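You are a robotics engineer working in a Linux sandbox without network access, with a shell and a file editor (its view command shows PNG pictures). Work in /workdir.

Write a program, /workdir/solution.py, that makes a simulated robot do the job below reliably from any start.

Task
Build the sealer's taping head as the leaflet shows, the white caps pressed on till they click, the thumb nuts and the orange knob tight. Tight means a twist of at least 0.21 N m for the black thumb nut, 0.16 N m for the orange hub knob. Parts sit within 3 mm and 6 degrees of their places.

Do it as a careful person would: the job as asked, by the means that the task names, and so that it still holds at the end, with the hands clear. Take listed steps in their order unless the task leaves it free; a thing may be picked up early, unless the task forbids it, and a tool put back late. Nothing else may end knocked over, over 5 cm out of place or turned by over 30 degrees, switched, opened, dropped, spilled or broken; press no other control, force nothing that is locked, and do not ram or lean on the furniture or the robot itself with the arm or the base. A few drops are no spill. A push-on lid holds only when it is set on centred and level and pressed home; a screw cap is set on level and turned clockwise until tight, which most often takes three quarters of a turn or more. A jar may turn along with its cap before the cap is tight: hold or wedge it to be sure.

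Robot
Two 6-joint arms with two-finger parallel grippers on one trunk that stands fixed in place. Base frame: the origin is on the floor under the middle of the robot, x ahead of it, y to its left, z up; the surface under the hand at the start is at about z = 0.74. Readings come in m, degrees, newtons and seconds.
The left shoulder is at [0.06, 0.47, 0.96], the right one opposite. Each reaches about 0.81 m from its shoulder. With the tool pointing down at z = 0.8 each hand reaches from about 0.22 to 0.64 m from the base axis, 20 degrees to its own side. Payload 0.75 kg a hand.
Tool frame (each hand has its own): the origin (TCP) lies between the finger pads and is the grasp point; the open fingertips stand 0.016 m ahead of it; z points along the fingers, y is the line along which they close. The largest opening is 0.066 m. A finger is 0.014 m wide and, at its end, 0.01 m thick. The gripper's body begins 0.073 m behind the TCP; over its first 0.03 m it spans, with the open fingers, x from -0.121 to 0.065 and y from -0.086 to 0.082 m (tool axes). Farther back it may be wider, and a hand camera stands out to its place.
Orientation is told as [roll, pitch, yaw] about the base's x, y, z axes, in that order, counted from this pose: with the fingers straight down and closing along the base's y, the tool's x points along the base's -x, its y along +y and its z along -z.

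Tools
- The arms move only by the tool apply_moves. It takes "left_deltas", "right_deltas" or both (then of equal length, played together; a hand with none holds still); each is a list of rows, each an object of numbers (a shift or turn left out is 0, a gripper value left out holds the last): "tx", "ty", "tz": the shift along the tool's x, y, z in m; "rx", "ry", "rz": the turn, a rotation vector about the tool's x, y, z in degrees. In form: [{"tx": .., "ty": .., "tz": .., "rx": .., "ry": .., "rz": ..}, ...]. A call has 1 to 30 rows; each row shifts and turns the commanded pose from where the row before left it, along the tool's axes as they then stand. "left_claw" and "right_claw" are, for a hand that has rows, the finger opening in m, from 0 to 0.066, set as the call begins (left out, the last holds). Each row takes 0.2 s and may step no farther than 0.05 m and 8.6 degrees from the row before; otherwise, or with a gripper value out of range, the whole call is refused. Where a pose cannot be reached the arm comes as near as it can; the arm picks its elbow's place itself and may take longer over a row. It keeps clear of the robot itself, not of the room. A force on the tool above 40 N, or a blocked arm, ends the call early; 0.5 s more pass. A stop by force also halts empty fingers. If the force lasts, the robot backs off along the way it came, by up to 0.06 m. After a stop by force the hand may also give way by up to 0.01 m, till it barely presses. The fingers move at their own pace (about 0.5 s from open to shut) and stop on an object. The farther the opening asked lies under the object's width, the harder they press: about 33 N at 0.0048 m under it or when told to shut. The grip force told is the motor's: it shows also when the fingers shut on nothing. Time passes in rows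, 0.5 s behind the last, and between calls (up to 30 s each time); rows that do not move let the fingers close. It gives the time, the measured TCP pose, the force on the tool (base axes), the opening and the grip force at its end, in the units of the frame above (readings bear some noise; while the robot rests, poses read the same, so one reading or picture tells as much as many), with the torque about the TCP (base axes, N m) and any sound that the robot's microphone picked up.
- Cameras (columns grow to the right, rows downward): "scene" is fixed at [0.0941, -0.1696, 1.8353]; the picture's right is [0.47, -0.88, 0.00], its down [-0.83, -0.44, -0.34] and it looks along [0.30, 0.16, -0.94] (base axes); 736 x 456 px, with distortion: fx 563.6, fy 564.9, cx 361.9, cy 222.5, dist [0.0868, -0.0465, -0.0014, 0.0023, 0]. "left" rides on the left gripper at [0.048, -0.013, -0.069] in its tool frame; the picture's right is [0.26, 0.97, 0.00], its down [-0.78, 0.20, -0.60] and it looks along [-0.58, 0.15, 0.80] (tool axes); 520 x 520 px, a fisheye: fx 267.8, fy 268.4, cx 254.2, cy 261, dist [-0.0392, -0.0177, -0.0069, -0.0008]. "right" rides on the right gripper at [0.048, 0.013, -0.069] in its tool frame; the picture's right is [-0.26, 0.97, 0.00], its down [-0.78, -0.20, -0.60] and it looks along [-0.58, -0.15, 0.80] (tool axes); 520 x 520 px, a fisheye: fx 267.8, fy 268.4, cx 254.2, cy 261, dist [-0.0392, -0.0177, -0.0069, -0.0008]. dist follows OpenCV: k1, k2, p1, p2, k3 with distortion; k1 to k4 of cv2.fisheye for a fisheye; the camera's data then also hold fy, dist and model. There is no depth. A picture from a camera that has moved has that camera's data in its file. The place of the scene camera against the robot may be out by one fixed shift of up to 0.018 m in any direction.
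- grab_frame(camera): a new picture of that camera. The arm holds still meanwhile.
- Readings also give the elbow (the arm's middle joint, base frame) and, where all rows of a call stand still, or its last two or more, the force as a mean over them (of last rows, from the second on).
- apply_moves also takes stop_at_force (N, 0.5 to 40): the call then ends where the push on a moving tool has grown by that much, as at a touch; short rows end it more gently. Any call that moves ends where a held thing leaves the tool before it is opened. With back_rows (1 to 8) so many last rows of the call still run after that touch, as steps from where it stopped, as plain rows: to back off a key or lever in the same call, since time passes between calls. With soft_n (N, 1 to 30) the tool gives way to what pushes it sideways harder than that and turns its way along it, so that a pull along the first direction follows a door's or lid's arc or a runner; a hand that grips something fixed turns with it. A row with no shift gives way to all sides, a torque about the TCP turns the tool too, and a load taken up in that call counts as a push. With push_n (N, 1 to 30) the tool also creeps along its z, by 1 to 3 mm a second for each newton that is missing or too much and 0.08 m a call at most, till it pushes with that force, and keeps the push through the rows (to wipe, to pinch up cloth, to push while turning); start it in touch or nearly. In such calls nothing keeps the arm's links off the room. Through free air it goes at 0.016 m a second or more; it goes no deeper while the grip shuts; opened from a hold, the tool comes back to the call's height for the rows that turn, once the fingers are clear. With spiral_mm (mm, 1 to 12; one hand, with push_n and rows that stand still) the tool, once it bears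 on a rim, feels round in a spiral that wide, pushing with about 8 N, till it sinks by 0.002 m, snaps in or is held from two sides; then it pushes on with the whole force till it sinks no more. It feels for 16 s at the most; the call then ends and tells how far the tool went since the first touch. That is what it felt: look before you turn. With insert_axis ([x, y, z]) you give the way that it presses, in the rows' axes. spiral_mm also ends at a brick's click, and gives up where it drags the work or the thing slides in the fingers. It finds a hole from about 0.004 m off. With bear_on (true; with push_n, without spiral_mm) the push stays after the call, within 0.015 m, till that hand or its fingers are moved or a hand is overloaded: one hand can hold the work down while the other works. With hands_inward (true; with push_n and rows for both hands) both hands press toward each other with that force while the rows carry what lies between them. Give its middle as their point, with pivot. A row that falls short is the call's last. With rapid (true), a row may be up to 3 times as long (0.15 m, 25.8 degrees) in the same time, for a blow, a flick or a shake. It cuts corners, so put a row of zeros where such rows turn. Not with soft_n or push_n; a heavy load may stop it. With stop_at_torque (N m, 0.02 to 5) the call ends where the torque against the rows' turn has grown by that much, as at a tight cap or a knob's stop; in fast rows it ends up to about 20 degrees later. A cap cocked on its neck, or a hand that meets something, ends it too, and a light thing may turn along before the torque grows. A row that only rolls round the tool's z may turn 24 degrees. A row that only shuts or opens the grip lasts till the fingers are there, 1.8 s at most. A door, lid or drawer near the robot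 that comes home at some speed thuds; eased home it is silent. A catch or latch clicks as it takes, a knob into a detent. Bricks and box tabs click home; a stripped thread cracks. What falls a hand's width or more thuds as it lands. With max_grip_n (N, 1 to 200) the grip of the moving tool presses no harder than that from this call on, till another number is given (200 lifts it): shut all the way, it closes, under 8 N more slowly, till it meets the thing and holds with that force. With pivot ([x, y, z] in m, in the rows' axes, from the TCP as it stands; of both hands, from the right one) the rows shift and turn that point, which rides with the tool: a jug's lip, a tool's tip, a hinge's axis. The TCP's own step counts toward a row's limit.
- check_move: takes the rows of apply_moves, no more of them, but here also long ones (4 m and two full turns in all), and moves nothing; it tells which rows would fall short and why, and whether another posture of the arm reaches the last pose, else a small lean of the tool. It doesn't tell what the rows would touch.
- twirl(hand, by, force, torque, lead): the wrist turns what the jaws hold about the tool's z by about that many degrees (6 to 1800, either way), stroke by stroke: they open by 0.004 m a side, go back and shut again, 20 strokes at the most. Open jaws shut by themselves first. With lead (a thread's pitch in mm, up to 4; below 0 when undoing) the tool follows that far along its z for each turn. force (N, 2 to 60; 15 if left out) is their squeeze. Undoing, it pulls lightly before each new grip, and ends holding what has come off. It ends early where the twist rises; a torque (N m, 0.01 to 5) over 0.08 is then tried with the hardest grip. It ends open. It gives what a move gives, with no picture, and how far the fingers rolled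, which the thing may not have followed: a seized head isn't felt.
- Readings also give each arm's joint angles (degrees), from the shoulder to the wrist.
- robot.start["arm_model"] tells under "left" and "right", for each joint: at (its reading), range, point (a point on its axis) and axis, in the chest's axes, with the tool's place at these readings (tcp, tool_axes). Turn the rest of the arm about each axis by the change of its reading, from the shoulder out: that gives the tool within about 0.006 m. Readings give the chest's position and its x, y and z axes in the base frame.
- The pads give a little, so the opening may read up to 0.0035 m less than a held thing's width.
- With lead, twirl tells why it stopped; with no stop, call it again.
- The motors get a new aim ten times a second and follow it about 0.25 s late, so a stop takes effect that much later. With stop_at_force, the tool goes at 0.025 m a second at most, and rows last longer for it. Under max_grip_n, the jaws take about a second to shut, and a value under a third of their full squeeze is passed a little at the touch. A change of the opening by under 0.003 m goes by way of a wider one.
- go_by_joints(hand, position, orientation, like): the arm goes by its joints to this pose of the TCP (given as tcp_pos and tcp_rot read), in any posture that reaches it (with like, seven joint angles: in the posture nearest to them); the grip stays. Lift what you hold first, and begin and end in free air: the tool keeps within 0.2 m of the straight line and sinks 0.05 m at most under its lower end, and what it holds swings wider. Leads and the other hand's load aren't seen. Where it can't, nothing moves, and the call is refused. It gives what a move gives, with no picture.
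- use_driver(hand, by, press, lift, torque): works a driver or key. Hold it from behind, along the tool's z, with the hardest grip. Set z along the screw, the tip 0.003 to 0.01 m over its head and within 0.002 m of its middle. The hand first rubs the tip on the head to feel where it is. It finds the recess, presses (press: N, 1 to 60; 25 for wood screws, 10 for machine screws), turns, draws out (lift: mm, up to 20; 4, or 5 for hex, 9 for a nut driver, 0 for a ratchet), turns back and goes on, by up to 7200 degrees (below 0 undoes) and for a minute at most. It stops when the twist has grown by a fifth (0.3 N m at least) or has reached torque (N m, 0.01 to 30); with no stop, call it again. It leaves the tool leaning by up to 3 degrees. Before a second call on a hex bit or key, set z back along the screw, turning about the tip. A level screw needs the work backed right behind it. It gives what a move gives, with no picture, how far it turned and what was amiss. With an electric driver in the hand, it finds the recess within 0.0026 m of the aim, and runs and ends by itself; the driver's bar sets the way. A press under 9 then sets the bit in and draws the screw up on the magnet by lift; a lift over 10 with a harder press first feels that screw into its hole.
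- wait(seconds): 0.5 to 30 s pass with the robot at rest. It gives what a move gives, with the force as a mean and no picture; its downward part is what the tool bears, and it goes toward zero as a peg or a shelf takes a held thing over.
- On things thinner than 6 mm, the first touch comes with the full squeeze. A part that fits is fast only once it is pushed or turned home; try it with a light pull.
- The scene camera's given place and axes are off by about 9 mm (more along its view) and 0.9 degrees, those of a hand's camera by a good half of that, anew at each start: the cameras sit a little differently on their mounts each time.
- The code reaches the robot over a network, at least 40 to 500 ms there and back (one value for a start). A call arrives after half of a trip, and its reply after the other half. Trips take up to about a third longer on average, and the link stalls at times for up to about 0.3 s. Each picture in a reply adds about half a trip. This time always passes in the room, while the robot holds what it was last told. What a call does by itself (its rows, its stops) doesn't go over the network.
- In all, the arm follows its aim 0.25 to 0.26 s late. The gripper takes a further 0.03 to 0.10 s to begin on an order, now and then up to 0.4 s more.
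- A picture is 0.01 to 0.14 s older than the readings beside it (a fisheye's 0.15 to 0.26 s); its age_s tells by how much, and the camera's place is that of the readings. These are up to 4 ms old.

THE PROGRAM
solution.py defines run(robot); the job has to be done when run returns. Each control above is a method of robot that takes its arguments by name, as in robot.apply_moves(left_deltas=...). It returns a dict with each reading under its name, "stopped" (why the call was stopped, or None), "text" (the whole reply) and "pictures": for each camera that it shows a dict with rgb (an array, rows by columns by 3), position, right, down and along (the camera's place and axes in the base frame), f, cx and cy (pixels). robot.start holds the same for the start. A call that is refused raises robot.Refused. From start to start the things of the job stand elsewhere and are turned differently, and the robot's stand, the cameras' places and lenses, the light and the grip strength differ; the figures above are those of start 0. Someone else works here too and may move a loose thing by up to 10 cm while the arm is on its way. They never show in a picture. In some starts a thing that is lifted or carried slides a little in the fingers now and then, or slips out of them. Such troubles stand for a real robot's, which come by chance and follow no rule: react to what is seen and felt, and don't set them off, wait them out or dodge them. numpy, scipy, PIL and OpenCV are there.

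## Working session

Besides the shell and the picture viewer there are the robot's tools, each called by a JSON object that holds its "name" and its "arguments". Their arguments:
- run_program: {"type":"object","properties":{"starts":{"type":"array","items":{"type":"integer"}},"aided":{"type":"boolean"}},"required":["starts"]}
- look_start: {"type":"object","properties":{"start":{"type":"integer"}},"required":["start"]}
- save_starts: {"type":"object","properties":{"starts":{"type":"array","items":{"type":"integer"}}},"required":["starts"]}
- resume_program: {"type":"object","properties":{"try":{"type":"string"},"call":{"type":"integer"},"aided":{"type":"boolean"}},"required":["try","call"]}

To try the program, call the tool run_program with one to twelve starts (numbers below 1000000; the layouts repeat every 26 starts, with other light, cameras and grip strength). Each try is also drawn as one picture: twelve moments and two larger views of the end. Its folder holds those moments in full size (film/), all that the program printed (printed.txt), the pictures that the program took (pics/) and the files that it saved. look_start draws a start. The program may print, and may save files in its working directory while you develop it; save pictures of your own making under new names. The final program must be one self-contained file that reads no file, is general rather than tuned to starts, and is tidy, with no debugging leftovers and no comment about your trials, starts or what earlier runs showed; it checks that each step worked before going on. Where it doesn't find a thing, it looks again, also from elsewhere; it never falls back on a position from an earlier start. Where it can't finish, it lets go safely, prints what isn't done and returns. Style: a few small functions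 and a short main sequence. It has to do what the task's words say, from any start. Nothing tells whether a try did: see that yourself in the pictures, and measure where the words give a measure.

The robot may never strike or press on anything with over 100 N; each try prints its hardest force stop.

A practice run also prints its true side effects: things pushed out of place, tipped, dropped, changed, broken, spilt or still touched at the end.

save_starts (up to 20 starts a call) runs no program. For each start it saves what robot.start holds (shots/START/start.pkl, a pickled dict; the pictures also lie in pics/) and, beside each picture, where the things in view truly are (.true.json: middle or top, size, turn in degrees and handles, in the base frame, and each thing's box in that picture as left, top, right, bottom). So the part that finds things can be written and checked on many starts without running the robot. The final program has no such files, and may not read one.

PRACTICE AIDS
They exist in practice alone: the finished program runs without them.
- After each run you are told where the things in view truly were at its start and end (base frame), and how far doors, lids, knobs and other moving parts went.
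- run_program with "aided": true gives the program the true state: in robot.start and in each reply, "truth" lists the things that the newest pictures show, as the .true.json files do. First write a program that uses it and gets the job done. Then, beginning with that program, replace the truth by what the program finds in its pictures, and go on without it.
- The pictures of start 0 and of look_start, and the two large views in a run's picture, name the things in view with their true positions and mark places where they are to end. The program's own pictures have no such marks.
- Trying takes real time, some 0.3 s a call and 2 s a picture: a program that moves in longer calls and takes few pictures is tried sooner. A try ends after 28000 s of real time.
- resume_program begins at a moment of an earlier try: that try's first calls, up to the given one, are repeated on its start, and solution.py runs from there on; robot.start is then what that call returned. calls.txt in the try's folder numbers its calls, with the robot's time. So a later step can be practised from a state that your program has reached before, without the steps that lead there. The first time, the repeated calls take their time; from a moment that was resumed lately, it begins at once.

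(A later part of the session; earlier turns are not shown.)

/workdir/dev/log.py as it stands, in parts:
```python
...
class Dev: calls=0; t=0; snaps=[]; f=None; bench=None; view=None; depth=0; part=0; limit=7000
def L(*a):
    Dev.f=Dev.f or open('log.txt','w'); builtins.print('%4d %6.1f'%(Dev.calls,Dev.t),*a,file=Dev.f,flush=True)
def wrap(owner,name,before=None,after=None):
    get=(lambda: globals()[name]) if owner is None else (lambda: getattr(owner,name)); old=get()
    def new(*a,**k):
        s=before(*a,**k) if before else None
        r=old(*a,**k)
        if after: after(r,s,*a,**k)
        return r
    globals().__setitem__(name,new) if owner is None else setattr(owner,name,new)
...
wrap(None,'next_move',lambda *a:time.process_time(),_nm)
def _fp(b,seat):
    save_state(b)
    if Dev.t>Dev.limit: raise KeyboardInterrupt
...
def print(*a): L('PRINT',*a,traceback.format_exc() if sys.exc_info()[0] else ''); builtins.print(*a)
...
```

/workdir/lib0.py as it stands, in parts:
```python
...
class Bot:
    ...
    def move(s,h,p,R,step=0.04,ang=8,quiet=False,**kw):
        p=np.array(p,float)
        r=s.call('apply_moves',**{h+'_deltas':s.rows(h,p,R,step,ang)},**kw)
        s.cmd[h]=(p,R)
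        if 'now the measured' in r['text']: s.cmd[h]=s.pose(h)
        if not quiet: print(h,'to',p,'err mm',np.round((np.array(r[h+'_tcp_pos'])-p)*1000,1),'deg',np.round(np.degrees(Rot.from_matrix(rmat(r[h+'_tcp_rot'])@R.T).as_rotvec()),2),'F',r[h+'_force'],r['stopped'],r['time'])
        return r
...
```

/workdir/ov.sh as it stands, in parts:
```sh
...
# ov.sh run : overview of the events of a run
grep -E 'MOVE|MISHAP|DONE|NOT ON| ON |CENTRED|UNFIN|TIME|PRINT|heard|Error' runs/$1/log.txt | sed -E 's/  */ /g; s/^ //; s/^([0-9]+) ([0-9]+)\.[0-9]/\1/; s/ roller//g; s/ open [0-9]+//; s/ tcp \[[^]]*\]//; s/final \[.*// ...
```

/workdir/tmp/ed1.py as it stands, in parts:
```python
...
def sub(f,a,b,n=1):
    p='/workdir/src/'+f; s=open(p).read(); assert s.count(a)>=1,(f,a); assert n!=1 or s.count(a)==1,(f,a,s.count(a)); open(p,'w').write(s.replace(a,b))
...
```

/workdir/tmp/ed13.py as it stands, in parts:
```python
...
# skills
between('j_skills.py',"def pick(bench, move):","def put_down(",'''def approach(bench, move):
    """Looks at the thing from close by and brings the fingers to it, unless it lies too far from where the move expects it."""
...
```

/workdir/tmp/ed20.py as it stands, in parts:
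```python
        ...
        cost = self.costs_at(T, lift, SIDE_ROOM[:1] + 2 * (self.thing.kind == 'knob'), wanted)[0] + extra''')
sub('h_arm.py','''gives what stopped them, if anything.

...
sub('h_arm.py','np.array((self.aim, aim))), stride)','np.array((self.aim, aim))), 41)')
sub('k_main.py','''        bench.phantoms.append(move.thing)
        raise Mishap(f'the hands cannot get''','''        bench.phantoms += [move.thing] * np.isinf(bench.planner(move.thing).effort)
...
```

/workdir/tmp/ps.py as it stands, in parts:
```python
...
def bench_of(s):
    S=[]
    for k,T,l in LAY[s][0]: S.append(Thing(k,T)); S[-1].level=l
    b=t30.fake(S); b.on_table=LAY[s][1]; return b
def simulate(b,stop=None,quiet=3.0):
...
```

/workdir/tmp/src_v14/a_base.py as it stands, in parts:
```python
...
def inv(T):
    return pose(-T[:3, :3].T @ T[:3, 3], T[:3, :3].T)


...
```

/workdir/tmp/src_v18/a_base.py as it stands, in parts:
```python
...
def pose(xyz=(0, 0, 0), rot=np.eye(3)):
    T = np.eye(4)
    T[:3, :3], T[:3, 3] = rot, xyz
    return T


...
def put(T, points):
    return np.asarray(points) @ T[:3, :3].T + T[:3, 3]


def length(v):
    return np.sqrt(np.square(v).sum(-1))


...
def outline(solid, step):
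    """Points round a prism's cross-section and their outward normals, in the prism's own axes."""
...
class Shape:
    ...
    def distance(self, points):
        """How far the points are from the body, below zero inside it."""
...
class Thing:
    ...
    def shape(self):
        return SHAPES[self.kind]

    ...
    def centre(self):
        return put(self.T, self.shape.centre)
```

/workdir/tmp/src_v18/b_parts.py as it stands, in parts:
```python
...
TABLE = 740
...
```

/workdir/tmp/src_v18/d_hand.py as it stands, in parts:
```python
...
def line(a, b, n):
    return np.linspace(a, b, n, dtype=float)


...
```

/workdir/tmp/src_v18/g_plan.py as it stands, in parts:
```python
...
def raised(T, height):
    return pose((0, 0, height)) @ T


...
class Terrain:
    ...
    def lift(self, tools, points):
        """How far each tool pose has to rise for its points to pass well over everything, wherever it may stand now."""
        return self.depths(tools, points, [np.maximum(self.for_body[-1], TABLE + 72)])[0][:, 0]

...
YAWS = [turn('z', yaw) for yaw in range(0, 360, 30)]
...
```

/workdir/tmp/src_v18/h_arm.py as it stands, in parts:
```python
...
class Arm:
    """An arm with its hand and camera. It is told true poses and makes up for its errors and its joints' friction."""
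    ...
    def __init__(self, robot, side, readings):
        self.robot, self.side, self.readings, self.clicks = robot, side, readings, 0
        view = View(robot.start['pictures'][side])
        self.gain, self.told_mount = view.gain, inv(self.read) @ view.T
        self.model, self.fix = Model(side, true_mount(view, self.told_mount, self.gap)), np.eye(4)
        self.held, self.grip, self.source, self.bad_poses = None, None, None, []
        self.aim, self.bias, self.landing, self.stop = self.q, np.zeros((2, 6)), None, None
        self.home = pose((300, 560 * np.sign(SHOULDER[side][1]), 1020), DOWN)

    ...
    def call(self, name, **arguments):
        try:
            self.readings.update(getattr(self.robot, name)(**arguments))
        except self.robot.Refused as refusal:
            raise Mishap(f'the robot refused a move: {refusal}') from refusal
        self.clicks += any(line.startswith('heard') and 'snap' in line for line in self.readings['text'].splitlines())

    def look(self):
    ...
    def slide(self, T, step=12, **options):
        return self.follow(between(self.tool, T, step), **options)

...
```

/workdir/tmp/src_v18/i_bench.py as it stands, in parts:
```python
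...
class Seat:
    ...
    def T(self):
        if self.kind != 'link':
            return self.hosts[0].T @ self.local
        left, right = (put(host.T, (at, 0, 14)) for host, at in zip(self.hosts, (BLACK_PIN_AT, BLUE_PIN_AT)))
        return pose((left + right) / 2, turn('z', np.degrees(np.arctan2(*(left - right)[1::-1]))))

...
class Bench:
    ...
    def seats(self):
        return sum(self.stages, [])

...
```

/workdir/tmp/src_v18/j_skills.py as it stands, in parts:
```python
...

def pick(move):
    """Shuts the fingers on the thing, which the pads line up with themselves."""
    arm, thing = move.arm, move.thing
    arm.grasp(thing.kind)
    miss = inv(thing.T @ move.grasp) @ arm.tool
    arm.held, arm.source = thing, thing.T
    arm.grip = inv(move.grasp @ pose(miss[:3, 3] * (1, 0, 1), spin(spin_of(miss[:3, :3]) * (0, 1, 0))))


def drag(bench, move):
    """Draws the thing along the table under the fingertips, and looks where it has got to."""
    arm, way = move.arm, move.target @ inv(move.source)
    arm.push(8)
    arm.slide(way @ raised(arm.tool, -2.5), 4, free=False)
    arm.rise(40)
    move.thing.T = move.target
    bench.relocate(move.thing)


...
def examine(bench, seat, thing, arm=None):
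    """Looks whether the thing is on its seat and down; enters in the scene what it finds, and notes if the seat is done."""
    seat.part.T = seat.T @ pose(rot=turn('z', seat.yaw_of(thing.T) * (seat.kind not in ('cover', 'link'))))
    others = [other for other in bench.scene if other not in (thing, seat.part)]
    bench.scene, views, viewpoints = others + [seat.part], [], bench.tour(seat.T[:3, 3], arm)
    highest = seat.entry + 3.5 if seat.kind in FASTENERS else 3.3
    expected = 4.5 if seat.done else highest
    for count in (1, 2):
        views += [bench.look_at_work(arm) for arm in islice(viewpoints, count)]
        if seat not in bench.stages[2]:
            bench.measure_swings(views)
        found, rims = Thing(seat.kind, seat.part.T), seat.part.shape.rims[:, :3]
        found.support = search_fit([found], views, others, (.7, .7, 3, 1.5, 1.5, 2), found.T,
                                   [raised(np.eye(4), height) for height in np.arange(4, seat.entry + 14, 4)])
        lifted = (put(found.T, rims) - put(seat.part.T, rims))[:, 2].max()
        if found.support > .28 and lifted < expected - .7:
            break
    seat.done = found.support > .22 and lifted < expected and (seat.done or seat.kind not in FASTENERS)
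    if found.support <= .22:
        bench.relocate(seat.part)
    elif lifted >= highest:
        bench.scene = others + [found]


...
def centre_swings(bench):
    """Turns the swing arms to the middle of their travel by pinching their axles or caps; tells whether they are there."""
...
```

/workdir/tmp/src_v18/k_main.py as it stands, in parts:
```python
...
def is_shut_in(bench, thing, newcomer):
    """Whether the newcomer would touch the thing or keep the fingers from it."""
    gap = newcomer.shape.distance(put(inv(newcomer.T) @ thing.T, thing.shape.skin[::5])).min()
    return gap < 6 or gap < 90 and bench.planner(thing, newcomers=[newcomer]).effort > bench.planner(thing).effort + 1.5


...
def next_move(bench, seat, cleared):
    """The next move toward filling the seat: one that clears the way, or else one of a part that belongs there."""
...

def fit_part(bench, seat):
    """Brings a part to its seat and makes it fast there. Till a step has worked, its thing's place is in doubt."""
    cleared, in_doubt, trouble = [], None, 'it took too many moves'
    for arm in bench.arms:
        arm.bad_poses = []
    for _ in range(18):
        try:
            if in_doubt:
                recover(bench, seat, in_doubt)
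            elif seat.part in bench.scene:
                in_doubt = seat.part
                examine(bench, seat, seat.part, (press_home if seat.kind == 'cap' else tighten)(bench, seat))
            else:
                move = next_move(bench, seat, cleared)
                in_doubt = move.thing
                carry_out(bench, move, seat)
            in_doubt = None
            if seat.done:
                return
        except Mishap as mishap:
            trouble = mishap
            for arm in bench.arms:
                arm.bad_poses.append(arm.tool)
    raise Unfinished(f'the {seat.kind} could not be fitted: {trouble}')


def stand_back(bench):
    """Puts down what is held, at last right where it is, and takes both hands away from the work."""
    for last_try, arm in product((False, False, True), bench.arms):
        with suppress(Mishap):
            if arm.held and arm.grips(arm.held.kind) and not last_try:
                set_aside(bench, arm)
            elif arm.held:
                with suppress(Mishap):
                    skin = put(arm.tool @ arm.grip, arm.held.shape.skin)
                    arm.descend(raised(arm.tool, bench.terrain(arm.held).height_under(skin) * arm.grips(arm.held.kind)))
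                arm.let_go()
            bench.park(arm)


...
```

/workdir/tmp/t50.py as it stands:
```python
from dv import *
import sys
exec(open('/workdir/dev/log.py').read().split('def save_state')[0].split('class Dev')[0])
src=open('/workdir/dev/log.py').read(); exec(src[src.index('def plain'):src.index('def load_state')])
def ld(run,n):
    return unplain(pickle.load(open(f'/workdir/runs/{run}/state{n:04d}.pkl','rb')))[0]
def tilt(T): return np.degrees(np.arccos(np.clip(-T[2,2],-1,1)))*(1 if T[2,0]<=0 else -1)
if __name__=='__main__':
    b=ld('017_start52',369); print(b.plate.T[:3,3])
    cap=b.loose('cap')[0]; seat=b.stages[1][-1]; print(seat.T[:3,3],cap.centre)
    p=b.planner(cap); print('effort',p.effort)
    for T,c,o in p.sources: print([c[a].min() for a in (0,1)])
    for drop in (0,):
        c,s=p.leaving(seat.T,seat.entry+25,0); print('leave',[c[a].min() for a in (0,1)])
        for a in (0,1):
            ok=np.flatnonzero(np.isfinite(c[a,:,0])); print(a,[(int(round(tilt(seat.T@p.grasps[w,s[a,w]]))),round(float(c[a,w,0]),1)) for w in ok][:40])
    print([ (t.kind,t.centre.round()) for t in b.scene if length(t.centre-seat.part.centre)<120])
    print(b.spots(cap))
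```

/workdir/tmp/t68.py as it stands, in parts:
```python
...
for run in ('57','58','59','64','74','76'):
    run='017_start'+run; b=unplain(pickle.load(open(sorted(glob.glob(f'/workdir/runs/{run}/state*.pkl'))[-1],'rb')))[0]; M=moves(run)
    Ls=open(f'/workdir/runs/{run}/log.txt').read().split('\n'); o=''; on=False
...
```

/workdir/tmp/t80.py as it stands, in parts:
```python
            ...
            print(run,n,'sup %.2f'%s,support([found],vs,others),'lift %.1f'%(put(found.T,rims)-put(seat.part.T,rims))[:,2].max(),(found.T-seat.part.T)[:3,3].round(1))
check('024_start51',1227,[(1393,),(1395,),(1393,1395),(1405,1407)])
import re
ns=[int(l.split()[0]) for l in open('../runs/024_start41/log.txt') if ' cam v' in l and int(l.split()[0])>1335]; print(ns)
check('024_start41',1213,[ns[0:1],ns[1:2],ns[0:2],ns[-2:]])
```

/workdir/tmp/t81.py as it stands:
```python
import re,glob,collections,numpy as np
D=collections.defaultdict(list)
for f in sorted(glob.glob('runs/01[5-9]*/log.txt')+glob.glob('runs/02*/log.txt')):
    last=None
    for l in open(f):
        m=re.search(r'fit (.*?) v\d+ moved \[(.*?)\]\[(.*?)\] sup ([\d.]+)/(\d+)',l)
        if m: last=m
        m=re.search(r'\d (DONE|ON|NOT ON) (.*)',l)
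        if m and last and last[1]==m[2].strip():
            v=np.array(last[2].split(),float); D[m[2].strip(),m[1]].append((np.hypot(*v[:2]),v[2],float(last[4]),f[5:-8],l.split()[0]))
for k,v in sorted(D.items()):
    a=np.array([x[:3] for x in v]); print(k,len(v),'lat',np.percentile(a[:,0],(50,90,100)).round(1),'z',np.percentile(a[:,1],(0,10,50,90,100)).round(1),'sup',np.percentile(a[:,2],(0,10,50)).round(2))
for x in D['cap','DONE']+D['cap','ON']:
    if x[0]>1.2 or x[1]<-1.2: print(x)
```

```bash
cd /workdir; cat >> tmp/t81.py <<'E'
print([x for x in D['link','DONE'] if x[0]>1.5])
E
python3 tmp/t81.py | tail -1
cd tmp; cat > e90.py <<'E'
from ed1 import *
sub('h_arm.py',"self.robot, self.side, self.readings, self.clicks = robot, side, readings, 0","self.robot, self.side, self.readings, self.clicks, self.popped = robot, side, readings, 0, False")
sub('h_arm.py',"""        self.clicks += any(line.startswith('heard') and 'snap' in line for line in self.readings['text'].splitlines())
""","""        sounds = ' '.join(line for line in self.readings['text'].splitlines() if line.startswith('heard'))
        self.clicks += 'snap' in sounds
        self.popped |= 'pop' in sounds
""")
sub('j_skills.py','''def drag(bench, move):''','''def headroom(thing, roof):
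    """How near the thing comes to the roof when it is lifted straight up."""
    sweep = put(thing.T, thing.shape.skin[::5]) + line((0, 0, 0), (0, 0, 32), 5)[:, None]
    return roof.shape.distance(put(inv(roof.T), sweep)).min()


def draw_out(bench, arm):
    """Slides the held thing along the table, out from under any fitted part that it would lift."""
    thing, terrain = arm.held, bench.terrain(arm.held)
    if put(thing.T, thing.shape.skin)[:, 2].min() < TABLE + 5 and any(seat.done and headroom(thing, seat.part) < 2 for seat in bench.seats):
        tools = np.array([pose((*far * yaw[:2, 0], 6)) @ arm.tool for far in (6, 12, 18, 24) for yaw in YAWS])
        depths = terrain.depths(tools, arm.outline(arm.gap), terrain.for_fingers[1:2])[0]
        arm.slide(raised(tools[depths.clip(0).argmin()], -4), 4, free=False)


def drag(bench, move):''')
sub('j_skills.py','''        lifted = (put(found.T, rims) - put(seat.part.T, rims))[:, 2].max()
''','''        lifted = (put(found.T, rims) - put(seat.part.T, rims))[:, 2].max()
        if seat.kind == 'cap' and (length((found.T - seat.part.T)[:2, 3]) > 2 or lifted < -1.5):
            found.support = 0  # From above, a roller's white bush looks like a cap.
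''')
sub('k_main.py','''    """Whether the newcomer would touch the thing or keep the fingers from it."""
    gap = newcomer.shape.distance(put(inv(newcomer.T) @ thing.T, thing.shape.skin[::5])).min()
''','''    """Whether the newcomer would touch or overhang the thing, or keep the fingers from it."""
    gap = headroom(thing, newcomer)
''')
sub('k_main.py','''    pick(move)
''','''    pick(move)
    draw_out(bench, move.arm)
''')
sub('k_main.py','''def fit_part(bench, seat):
    """Brings a part to its seat and makes it fast there. Till a step has worked, its thing's place is in doubt."""
    cleared, in_doubt, trouble = [], None, 'it took too many moves'
''','''def fit_part(bench, seat, in_doubt=None):
    """Brings a part to its seat and makes it fast there. Till a step has worked, its thing's place is in doubt."""
    cleared, trouble = [], 'it took too many moves'
''')
sub('k_main.py','''def stand_back(bench):''','''def refit_caps(bench):
    """Looks for the caps and presses them on anew if one was heard to pop off; tells whether that was so."""
    caps = [seat for seat in bench.seats if seat.kind == 'cap' and seat.done and any(arm.popped for arm in bench.arms)]
    for arm in bench.arms:
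        arm.popped = False
    for seat in caps:
        seat.done, seat.presses = False, 0
    for seat in caps:
        fit_part(bench, seat, seat.part)
    return bool(caps)


def stand_back(bench):''')
sub('k_main.py','''                fit_part(bench, seat)
            straight = centre_swings(bench)
''','''                fit_part(bench, seat)
                refit_caps(bench)
            straight = centre_swings(bench)
            if refit_caps(bench):
                straight = centre_swings(bench)
''')
E
python3 e90.py; cd ..; sed -i 's/def _fp(b,seat):/def _fp(b,seat,*a):/' dev/log.py; cat >> dev/log.py <<'E'
wrap(None,'draw_out',lambda b,arm:Dev.calls,lambda r,s,b,arm:L('DRAWN OUT') if Dev.calls>s else None)
E
sed -i 's/MOVE|MISHAP|DONE/MOVE|DRAWN|MISHAP|DONE/' ov.sh; python3 build.py; cat tmp/ps.py; cat src/a_base.py | sed -n 1,193p
```

```text
[(np.float64(5.217278984298233), np.float64(1.7), 0.54, '016_start5', '178'), (np.float64(4.47213595499958), np.float64(1.5), 0.53, '017_start69', '202')]
"""ps.py layouts... : offline planner simulation"""
from dv import *
from t30 import FA,tilt,ang
import t30
LAY=pickle.load(open('/workdir/tmp/layouts.pkl','rb'))
def bench_of(s):
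    S=[]
    for k,T,l in LAY[s][0]: S.append(Thing(k,T)); S[-1].level=l
    b=t30.fake(S); b.on_table=LAY[s][1]; return b
def simulate(b,stop=None,quiet=3.0):
    o=''; moves=0
    for k,seat in enumerate(b.seats):
        if k==stop: return seat
        cleared=[]; p=' | '+seat.kind; t0=time.time(); worst=0
        for n in range(9):
            try: m=next_move(b,seat,cleared)
            except Unfinished: p+=' NONE'; worst=99; break
            t=m.thing
            if not np.isfinite(m.cost): p+=ang(t)+' FAIL'; worst=99; break
            p+=' %s%s%s%.1f[%.0f>%.0f]'%('' if t.kind==seat.kind else '<'+t.kind+'>',ang(t),m.arm.side[0],m.cost,tilt(m.source@m.grasp),tilt(m.target@m.grasp)); worst=max(worst,m.cost,9*(n>0)); moves+=1
            if t.kind in WEIGHTS:
                G=[burden(m.arm.side,m.arm.model.joints(T@m.grasp),Thing(t.kind,T)) for T in (m.source,m.target)]
                if max(G)>12.3: p+='G%.1f>%.1f'%tuple(G); worst=max(worst,9)
            t.T=m.target
            if m.final: break
            if m.opening==0: p+="DRAG"
            t.T=resting(t.kind,t.centre[:2],levelled(t.T))
        else: p+=' LOOP'
        b.forget(t); b.scene.append(seat.part); seat.done=True
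        try:
            if seat.kind in SCREWS:
                arm,tools=best_stroke(b.arms,b.terrain(seat.part),seat.part,*TURNING[seat.kind][:2]); p+=' {%s %d t%.0f}'%(arm.side[0],15*len(tools)-15,tilt(tools[0])); worst=max(worst,9*(len(tools)<5))
            if seat.kind=='cap':
                arm,tool=best_pose(b.arms,b.terrain(seat.part),seat.part,touching(put(seat.T,(0,0,21)),25),0)
            if any(seat is st[-1] for st in b.stages):
                for sw in b.stages[0]:
                    hold=PINCHING['cap' if b.stages[1][-1].done else 'axle']; arm,tool=best_pose(b.arms,b.terrain(),Thing(sw.kind,sw.T),sw.T@grasps_of(hold)[0],hold.width+24)
        except (Mishap,Unfinished) as e: p+=' {FAIL %s}'%e; worst=99
        if time.time()-t0>15: p+=' %.0fs'%(time.time()-t0)
        if worst>quiet: o+=p
    return '%d moves'%moves+o
if __name__=='__main__':
  for s in map(int,sys.argv[1:]):
    b=bench_of(s); t0=time.time(); o=simulate(b)
    print(s,b.plate.T[:2,3].round(),'%.0fs'%(time.time()-t0),o.replace(' roller',''),flush=True)
"""Builds the sealer's taping head. Lengths are in mm and angles in degrees throughout."""
from collections import namedtuple
from contextlib import suppress
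from itertools import islice, product

import cv2
import numpy as np
from numpy.linalg import inv
from scipy.optimize import least_squares
from scipy.spatial.transform import Rotation

cv2.setNumThreads(1)


class Mishap(Exception):
    """A step went wrong and has to be done over."""


class Unfinished(Exception):
    """The job cannot be carried on."""


# ---------------------------------------------------------------- poses

def pose(xyz=(0, 0, 0), rot=np.eye(3)):
    T = np.eye(4)
    T[:3, :3], T[:3, 3] = rot, xyz
    return T


def turn(axes, degrees):
    return Rotation.from_euler(axes, degrees, degrees=True).as_matrix()


def spin(vector):
    return Rotation.from_rotvec(vector, degrees=True).as_matrix()


def spin_of(rot):
    return Rotation.from_matrix(rot).as_rotvec(degrees=True)


def put(T, points):
    return np.asarray(points) @ T[:3, :3].T + T[:3, 3]


def length(v):
    return np.sqrt(np.square(v).sum(-1))


def unit(v):
    return v / np.maximum(length(v), 1e-9)[..., None]


def ramp(x, zero, one):
    return np.clip((x - zero) / (one - zero), 0, 1)


def grid(*ranges):
    return np.stack(np.meshgrid(*ranges, indexing='ij'), -1).astype(np.float32)


# ---------------------------------------------------------------- shapes

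# An upright prism: the rectangle of half sizes hx, hy around (x, y), grown by the radius r.
Solid = namedtuple('Solid', 'colour r z0 z1 x y hx hy yaw', defaults=(0, 0, 0, 0, 0))
FLUSH = ('hole', 'bush', 'core')
CORNERS = np.array([(1, 1), (-1, 1), (-1, -1), (1, -1), (1, 1)])


def outline(solid, step):
    """Points round a prism's cross-section and their outward normals, in the prism's own axes."""
    corners, points, normals = CORNERS * (solid.hx, solid.hy), [], []
    for k in range(4):
        n = int(round(np.pi / 2 * solid.r / step))
        angle = (k + (np.arange(n) + .5) / max(n, 1)) * np.pi / 2
        normals.append(np.c_[np.cos(angle), np.sin(angle)])
        points.append(corners[k] + solid.r * normals[-1])
        n = int(length(corners[k + 1] - corners[k]) / step)
        along = (np.arange(n)[:, None] + .5) / max(n, 1)
        normals.append(np.tile(np.roll([(0, 1), (-1, 0), (0, -1), (1, 0)], -k, 0)[0], (n, 1)))
        points.append(corners[k] * (1 - along) + corners[k + 1] * along + solid.r * normals[-1])
    return np.vstack(points), np.vstack(normals)


def surface(solid, step=2):
    """Points all over a prism, in its own axes."""
    ring = outline(solid, min(step, solid.r))[0]
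    face = grid(*(np.arange(-half, half, step) for half in (solid.hx + solid.r, solid.hy + solid.r))).reshape(-1, 2)
    face = face[length(np.maximum(abs(face) - (solid.hx, solid.hy), 0)) < solid.r]
    levels = np.linspace(solid.z0, solid.z1, int((solid.z1 - solid.z0) / step) + 2)
    return np.vstack([np.c_[points, np.full(len(points), z)]
                      for points, heights in ((ring, levels), (face, levels[[0, -1]])) for z in heights])


class Shape:
    """A rigid body made of prisms, with sample points on its rims and along its rounded sides."""

    def __init__(self, *solids):
        self.solids = solids
        self.frames = np.array([pose((s.x, s.y, 0), turn('z', s.yaw)) for s in solids])
        self.sizes = np.array([(s.r, s.z0, s.z1, s.hx, s.hy) for s in solids], float)
        self.flush = np.array([s.colour in FLUSH for s in solids])
        self.colours = np.array([s.colour for s in solids])
        rims, sides = [], []
        for k, (s, frame) in enumerate(zip(solids, self.frames)):
            points, normals = outline(s, np.clip((s.r + max(s.hx, s.hy)) / 8, 1.2, 4))
            ones, rot = np.ones(len(points)), frame[:3, :3]
            for z, up in ((s.z1, 1), (s.z0, -1)):
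                rims.append(np.c_[put(frame, np.c_[points, z * ones]), normals @ rot.T[:2], up * ones, k * ones])
            for sx, sy in {tuple(c * np.sign((s.hx, s.hy))) for c in CORNERS} if not self.flush[k] else ():
                sides += [(*put(frame, (sx * s.hx, sy * s.hy, z)), *sx * rot[:2, 0], *sy * rot[:2, 1], way, k)
                          for z in np.arange(s.z0 + 1.5, s.z1 - 1, 2) for way in (-1, 1)]
        self.rims, self.sides = np.vstack(rims), np.array(sides).reshape(-1, 9)
        low, high = self.rims[:, :3].min(0), self.rims[:, :3].max(0)
        self.centre, self.radius = (low + high) / 2, length(high - low) / 2
        self.skin = np.vstack([put(frame, surface(s)) for s, frame in zip(solids, self.frames) if s.colour not in FLUSH])
        for s in solids:
            if s.colour == 'hole' and s.r > 10:
                self.skin = self.skin[length(self.skin[:, :2]) > s.r]

    def distance(self, points):
        """How far the points are from the body, below zero inside it."""
        least = np.inf
        for (r, z0, z1, hx, hy), frame in zip(self.sizes[~self.flush], self.frames[~self.flush]):
            local = put(inv(frame), points)
            across = abs(local[..., :2]) - (hx, hy)
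            across = length(np.maximum(across, 0)) + np.minimum(across.max(-1), 0) - r
            along = np.maximum(z0 - local[..., 2], local[..., 2] - z1)
            outside = np.hypot(np.maximum(across, 0), np.maximum(along, 0))
            least = np.minimum(least, outside + np.minimum(np.maximum(across, along), 0))
        return least

    def probes(self, rot):
        """For the body turned by rot: low points just inside its parts of the main colour, and points beside it."""
        points, side, up, owner = np.split(self.rims, (3, 6, 7), 1)
        owner = owner[:, 0].astype(int)
        main, depth = self.colours[owner] == self.colours[0], np.diff(self.sizes[owner, 1:3]) * up * (0, 0, 1)
        inside, outside = (np.vstack([(points + step * side - d)[main] for d in (unit(depth), depth / 3)]) for step in (-2, 5))
        outside = np.vstack([outside, (points - 3 * side + 6 * unit(depth))[main]])
        beside = abs(np.vstack([side[main], side[main], unit(depth)[main]]) @ rot[2]) < .75
        inside, outside = inside @ rot.T, outside[beside & (self.distance(outside) > 3)] @ rot.T
        if self.colours[0] == 'steel':
            inside = inside[inside[:, 2] > inside[:, 2].max() - 4]
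            outside = outside[(outside[:, 2] > outside[:, 2].max() - 4) | (rot[2, 2] < .9)]
        top = (points @ rot[2]).min() + 66
        return [np.random.default_rng(0).permutation(a[a[:, 2] < top])[:80] for a in (inside, outside)]

    def edges(self, eye):
        """The edge points that face the eye: place, outward normal, prism, and whether it is an outline."""
        points, side, up, owner = np.split(self.rims, (3, 6, 7), 1)
        owner, sight = owner[:, 0].astype(int), eye - points
        face, flank = sight[:, 2] * up[:, 0] > 0, ((sight * side).sum(1) > 0) & ~self.flush[owner]
        normals = unit(np.cross(sight, np.cross((0, 0, 1), side)))
        normals *= np.sign((normals * np.where(face[:, None], side, up * (0, 0, 1))).sum(1))[:, None]
        rims = [a[face | flank] for a in (points, normals, owner, face != flank)]
        centres, first, second, way, owner = np.split(self.sides, (3, 5, 7, 8), 1)
        owner, sight = owner[:, 0].astype(int), eye[:2] - centres[:, :2]
        radius = self.sizes[owner, 0]
        angle = np.arctan2(sight[:, 1], sight[:, 0]) + way[:, 0] * np.arccos(np.minimum(radius / length(sight), 1))
        normals = np.c_[np.cos(angle), np.sin(angle), 0 * angle]
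        keep = (radius < length(sight)) & ((normals[:, :2] * first).sum(1) >= 0) & ((normals[:, :2] * second).sum(1) >= 0)
        sides = [a[keep] for a in (centres + radius[:, None] * normals, normals, owner, keep)]
        return [np.concatenate(pair) for pair in zip(rims, sides)]

    def hides(self, eye, points, owner=-1):
        """Which of the points lie behind or inside the body, seen from the eye."""
        r, z0, z1, hx, hy = self.sizes.T[..., None]
        start = np.einsum('kji,kj->ki', self.frames[:, :3, :3], eye - self.frames[:, :3, 3])[:, None]
        way = (points - eye) @ self.frames[:, :3, :3]
        slab = (np.array([z0 + .3, z1 - .3]) - start[..., 2]) / (way[..., 2] + 1e-9)
        enter, leave = np.maximum(slab.min(0), 0), np.minimum(slab.max(0), 1)
        half, start, way = np.stack([hx, hy], -1), start[..., :2], way[..., :2]
        scaled = way / (half + r[..., None]) ** 2
        nearest = np.clip(-(start * scaled).sum(-1) / ((way * scaled).sum(-1) + 1e-9), enter, leave)
        inside = length(np.maximum(abs(start + nearest[..., None] * way) - half, 0)) < r - .3
        other = np.arange(len(r))[:, None] != owner
        return ((enter < leave) & inside & other)[~self.flush].any(0)


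class Thing:
    """A body of one of the known kinds at a pose in the base frame."""

    def __init__(self, kind, T):
        self.kind, self.T, self.loose, self.support, self.level = kind, T, kind not in FURNITURE, 0, False

    @property
    def shape(self):
        return SHAPES[self.kind]

    @property
    def centre(self):
        return put(self.T, self.shape.centre)
```

```bash
cd /workdir/tmp; cat > t82.py <<'E'
from ps import *
from t50 import ld
for s in range(26):
    b=bench_of(s); o=''
    for k,seat in enumerate(b.seats):
        for t in b.scene:
            if t.loose and t.kind not in [x.kind for x in b.seats[:k+1] if all(y.kind!=x.kind for y in b.seats[k+1:])]:
                g=headroom(t,seat.part); g0=seat.part.shape.distance(put(inv(seat.part.T)@t.T,t.shape.skin[::5])).min()
                if g<14: o+=' %s<%s %.0f(%.0f);'%(t.kind,seat.kind,g,g0)
    print(s,o)
class A:
    def __init__(s,thing,tool): s.held=thing; s.tool=tool; s.grip=inv(tool)@thing.T; s.gap=27
    outline=Arm.outline
    def slide(s,T,*a,**k): print('slide',(T-s.tool)[:3,3])
for run,n in(('024_start51',922),('024_start41',1014)):
    b=ld(run,n); seat=[s for s in b.seats if not s.done][0]; m=next_move(b,seat,[]); draw_out(b,A(m.thing,m.source@m.grasp))
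E
time python3 t82.py
```

```text
0  roll<hub 10(10);
1  roll<white roller 12(12); roll<cover 1(28);
2  blue arm<black arm 1(5); cap<blue arm -3(4); brass roller<black roller 12(12); cap<black roller -21(11); hub<tube 11(17);
3  red roller<blue arm -1(-1);
4  blue arm<black arm -2(0); brass roller<red roller 11(11);
5  cap<black arm 13(14); cap<red roller -2(11);
6 
7  red roller<blue arm 2(2);
8 
9  nut<black roller 5(9); roll<hub -2(-1);
10  cap<red roller 7(13); nut<black roller 3(8);
11  cap<blue arm 10(11); cap<black roller -3(11); roll<hub -2(-1);
12 
13  blue arm<black arm 14(14); cap<black roller 11(16); nut<tube 10(11);
14  brass roller<blue arm 7(7); brass roller<black roller -8(-8); brass roller<cap 7(22); roll<hub -2(-2);
15  nut<blue arm 11(12); nut<black roller -4(7); cap<black roller 10(15);
16  cap<black roller 1(11);
17  brass roller<blue arm -2(-2); brass roller<black roller -18(-18); brass roller<cap -3(21); roll<hub -2(-1);
18  roll<hub 6(6);
19  white roller<blue arm -2(-2); white roller<link 13(13); white roller<black roller -21(-21); white roller<cap -4(20);
20  blue arm<black arm 13(16); brass roller<blue arm -2(-2); brass roller<link 9(9); brass roller<black roller -13(-13); brass roller<cap 2(21); roll<hub 2(2);
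21  tube<blue arm -2(-2); tube<link 11(11); tube<black roller -9(-9); tube<cap 6(16);
22  nut<black arm -2(-0); nut<red roller -18(7);
23  knob<blue arm -3(-3); knob<link 12(17); knob<black roller -21(3); nut<tube 8(8);
24  knob<tube 8(8); knob<cover 12(43); roll<hub -2(-1);
25  nut<blue arm 11(11); nut<black roller -5(7);
slide [-6.  10.4  2. ]
slide [-10.4   6.    2. ]
real	0m5.145s
user	0m5.699s
sys	0m0.157s
```

```bash
cd /workdir/tmp; (python3 ps.py 2 5 9 10 1 > ps_a.txt 2>&1 &) ; time python3 ps.py 11 15 16 22 25 > ps_b.txt 2>&1; sleep 20; cat ps_a.txt ps_b.txt
```

```text
2 [380. 101.] 30s 24 moves | black arm <blue arm>l1.8[0>-0] l0.0[0>0] | blue arm <cap>l0.8[-0>0] r0.0[5>5] | white r3.1[45>45] | cover <nut>(29)l3.2[-14>25] l0.0[0>0] | knob r4.2[-10>5] l0.7[15>15] {l 135 t25}
5 [431. -50.] 67s 24 moves | blue arm l2.0[5>5] r0.0[0>0] | red <cap>l0.8[-0>0] r0.0[0>0] | cap (180)r8.8[40>-40] (90)r3.3[45>-45] 24s | roll l6.0[35>35]G12.4>8.0 r1.7[20>20]
9 [429. -50.] 38s 24 moves | blue arm l2.0[-0>0] r0.0[0>0] | black <nut>r0.6[15>15] r0.0[0>0] | hub <roll>l6.1[45>45]G12.6>9.1 r0.5[20>20] | roll l3.8[0>0] r1.8[25>25] | knob (43)r5.7[2>45] {r 105 t30} 15s
10 [480.   1.] 29s 26 moves | blue arm l5.6[40>40] r0.0[0>0] | red <cap>r3.4[-30>-30] r0.4[15>15] | black <nut>r0.8[15>15] r0.0[0>0] | tube r2.0[-0>0] l0.0[5>5] | nut <hub>r0.8[20>20] r3.6[40>40] {l 135 t15} | roll l15.9[25>25] r13.2[45>45]G12.4>12.9
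11 [ 380. -101.] 22s 23 moves | blue arm l2.0[-0>0] r0.0[0>0] | black <cap>r1.9[10>10] r0.1[-5>-5] | cover l3.0[40>40]G10.4>12.4 | hub <roll>r2.3[25>25] r0.0[-5>-5] | knob r3.1[-9>10] {r 195 t5}
15 [ 480. -200.] 37s 30 moves | link l8.3[-20>-20] r2.3[-10>-10] | black <nut>r0.5[10>10] r0.0[-5>-5] | brass r12.9[50>50]G13.1>10.5 | cover l7.2[-35>-35]G12.3>9.7 <roll>r8.5[50>50]G12.7>10.0 r2.8[40>40]G12.4>9.8 | nut (50)r4.1[20>20]DRAG <hub>r0.1[-5>-5] <hub>l0.0[0>0] <knob>r0.1[0>0] <knob>r0.1[0>0] <roll>r1.3[0>0] <roll>r1.3[0>0](90) FAIL {r 195 t0}
16 [380.  -0.] 24s 22 moves | blue arm l3.3[20>20] | black <cap>l1.4[-0>0] r0.0[-5>-5] | tube (90)r5.2[-25>65] r0.0[0>0] | roll l4.6[40>40]G11.7>12.4
22 [431.  50.] 33s 22 moves | black arm <nut>l0.2[0>0] l0.0[0>0] | brass (90)r6.0[-25>65] | tube r2.4[20>20] l0.0[0>0] | roll l4.7[40>40]G11.9>12.4
25 [ 479. -101.] 36s 30 moves | blue arm l4.0[-30>-30] r0.0[0>0] | link l6.6[-0>0] r2.6[-10>-10] | black <nut>r0.4[15>15] r0.0[0>0] | tube <roll>r17.9[50>50]G13.3>9.9 <hub>r1.1[30>30] <cover>l1.0[0>0] <nut>r1.2[15>15] <hub>l0.0[0>0] <nut>l0.1[0>0] <nut>l0.1[0>0] <nut>l0.2[5>5] <knob>r0.3[-0>0] LOOP | cover l16.0[50>50]G8.7>13.3 | knob NONE {r 90 t30}
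real	2m32.689s
user	2m34.256s
sys	0m5.169s
```

```bash
cd /workdir/tmp; cat > ps2.py <<'E'
"""ps2.py runs... : planner simulation from a run's first state"""
from ps import *
from t50 import ld
import glob
for run in sys.argv[1:]:
    n=int(sorted(glob.glob(f'/workdir/runs/{run}/state*.pkl'))[0][-8:-4]); b=ld(run,n); b.search_all=lambda:None
    for a in b.arms: a.popped=False
    t0=time.time(); o=simulate(b); print(run,'%.0fs'%(time.time()-t0),o.replace(' roller',''),flush=True)
E
(python3 ps2.py 024_start41 > ps_a.txt 2>&1 &) ; python3 ps2.py 024_start51; sleep 10; cat ps_a.txt; python3 -c "
from ps import *
b=bench_of(25); print([(t.kind,t.centre.round(),round(float(t.T[2,2]),2)) for t in b.scene if t.kind in('tube','knob','nut')])"
```

```text
024_start51 32s 25 moves | blue arm l3.9[-30>-30] r0.0[0>0] | link l6.4[-0>0] r2.4[5>5] | black <nut>r0.4[15>15] r0.0[0>0] | cover l13.7[-0>0] <roll>r18.8[50>50]G13.3>9.9 r11.7[45>45]G13.1>12.1
024_start41 31s 25 moves | link l7.9[-20>-20] r2.3[-10>-10] | black <nut>r0.5[5>5] r0.0[-5>-5] | brass r13.1[50>50]G13.1>10.5 | cover l6.6[35>35] <roll>r8.4[50>50]G12.7>10.0 <nut>r3.6[15>-5] r2.6[-35>-35]G12.4>10.6
1 [431.  50.] 23s 23 moves | tube r2.0[0>0] l0.0[0>0] | cover <roll>l0.1[-0>0] l0.0[5>5] | nut r2.5[10>10] l0.3[10>10] {l 195 t0} | roll l4.6[40>40]G8.0>12.4
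[('knob', array([ 374., -246.,  750.]), 1.0), ('nut', array([ 386., -364.,  758.]), 1.0), ('nut', array([ 658., -290.,  748.]), 1.0), ('nut', array([ 365., -137.,  748.]), 1.0), ('tube', array([ 543., -398.,  780.]), 1.0), ('tube', array([ 402., -593.,  769.]), 1.0), ('tube', array([776.,  86., 748.]), -0.0)]
```

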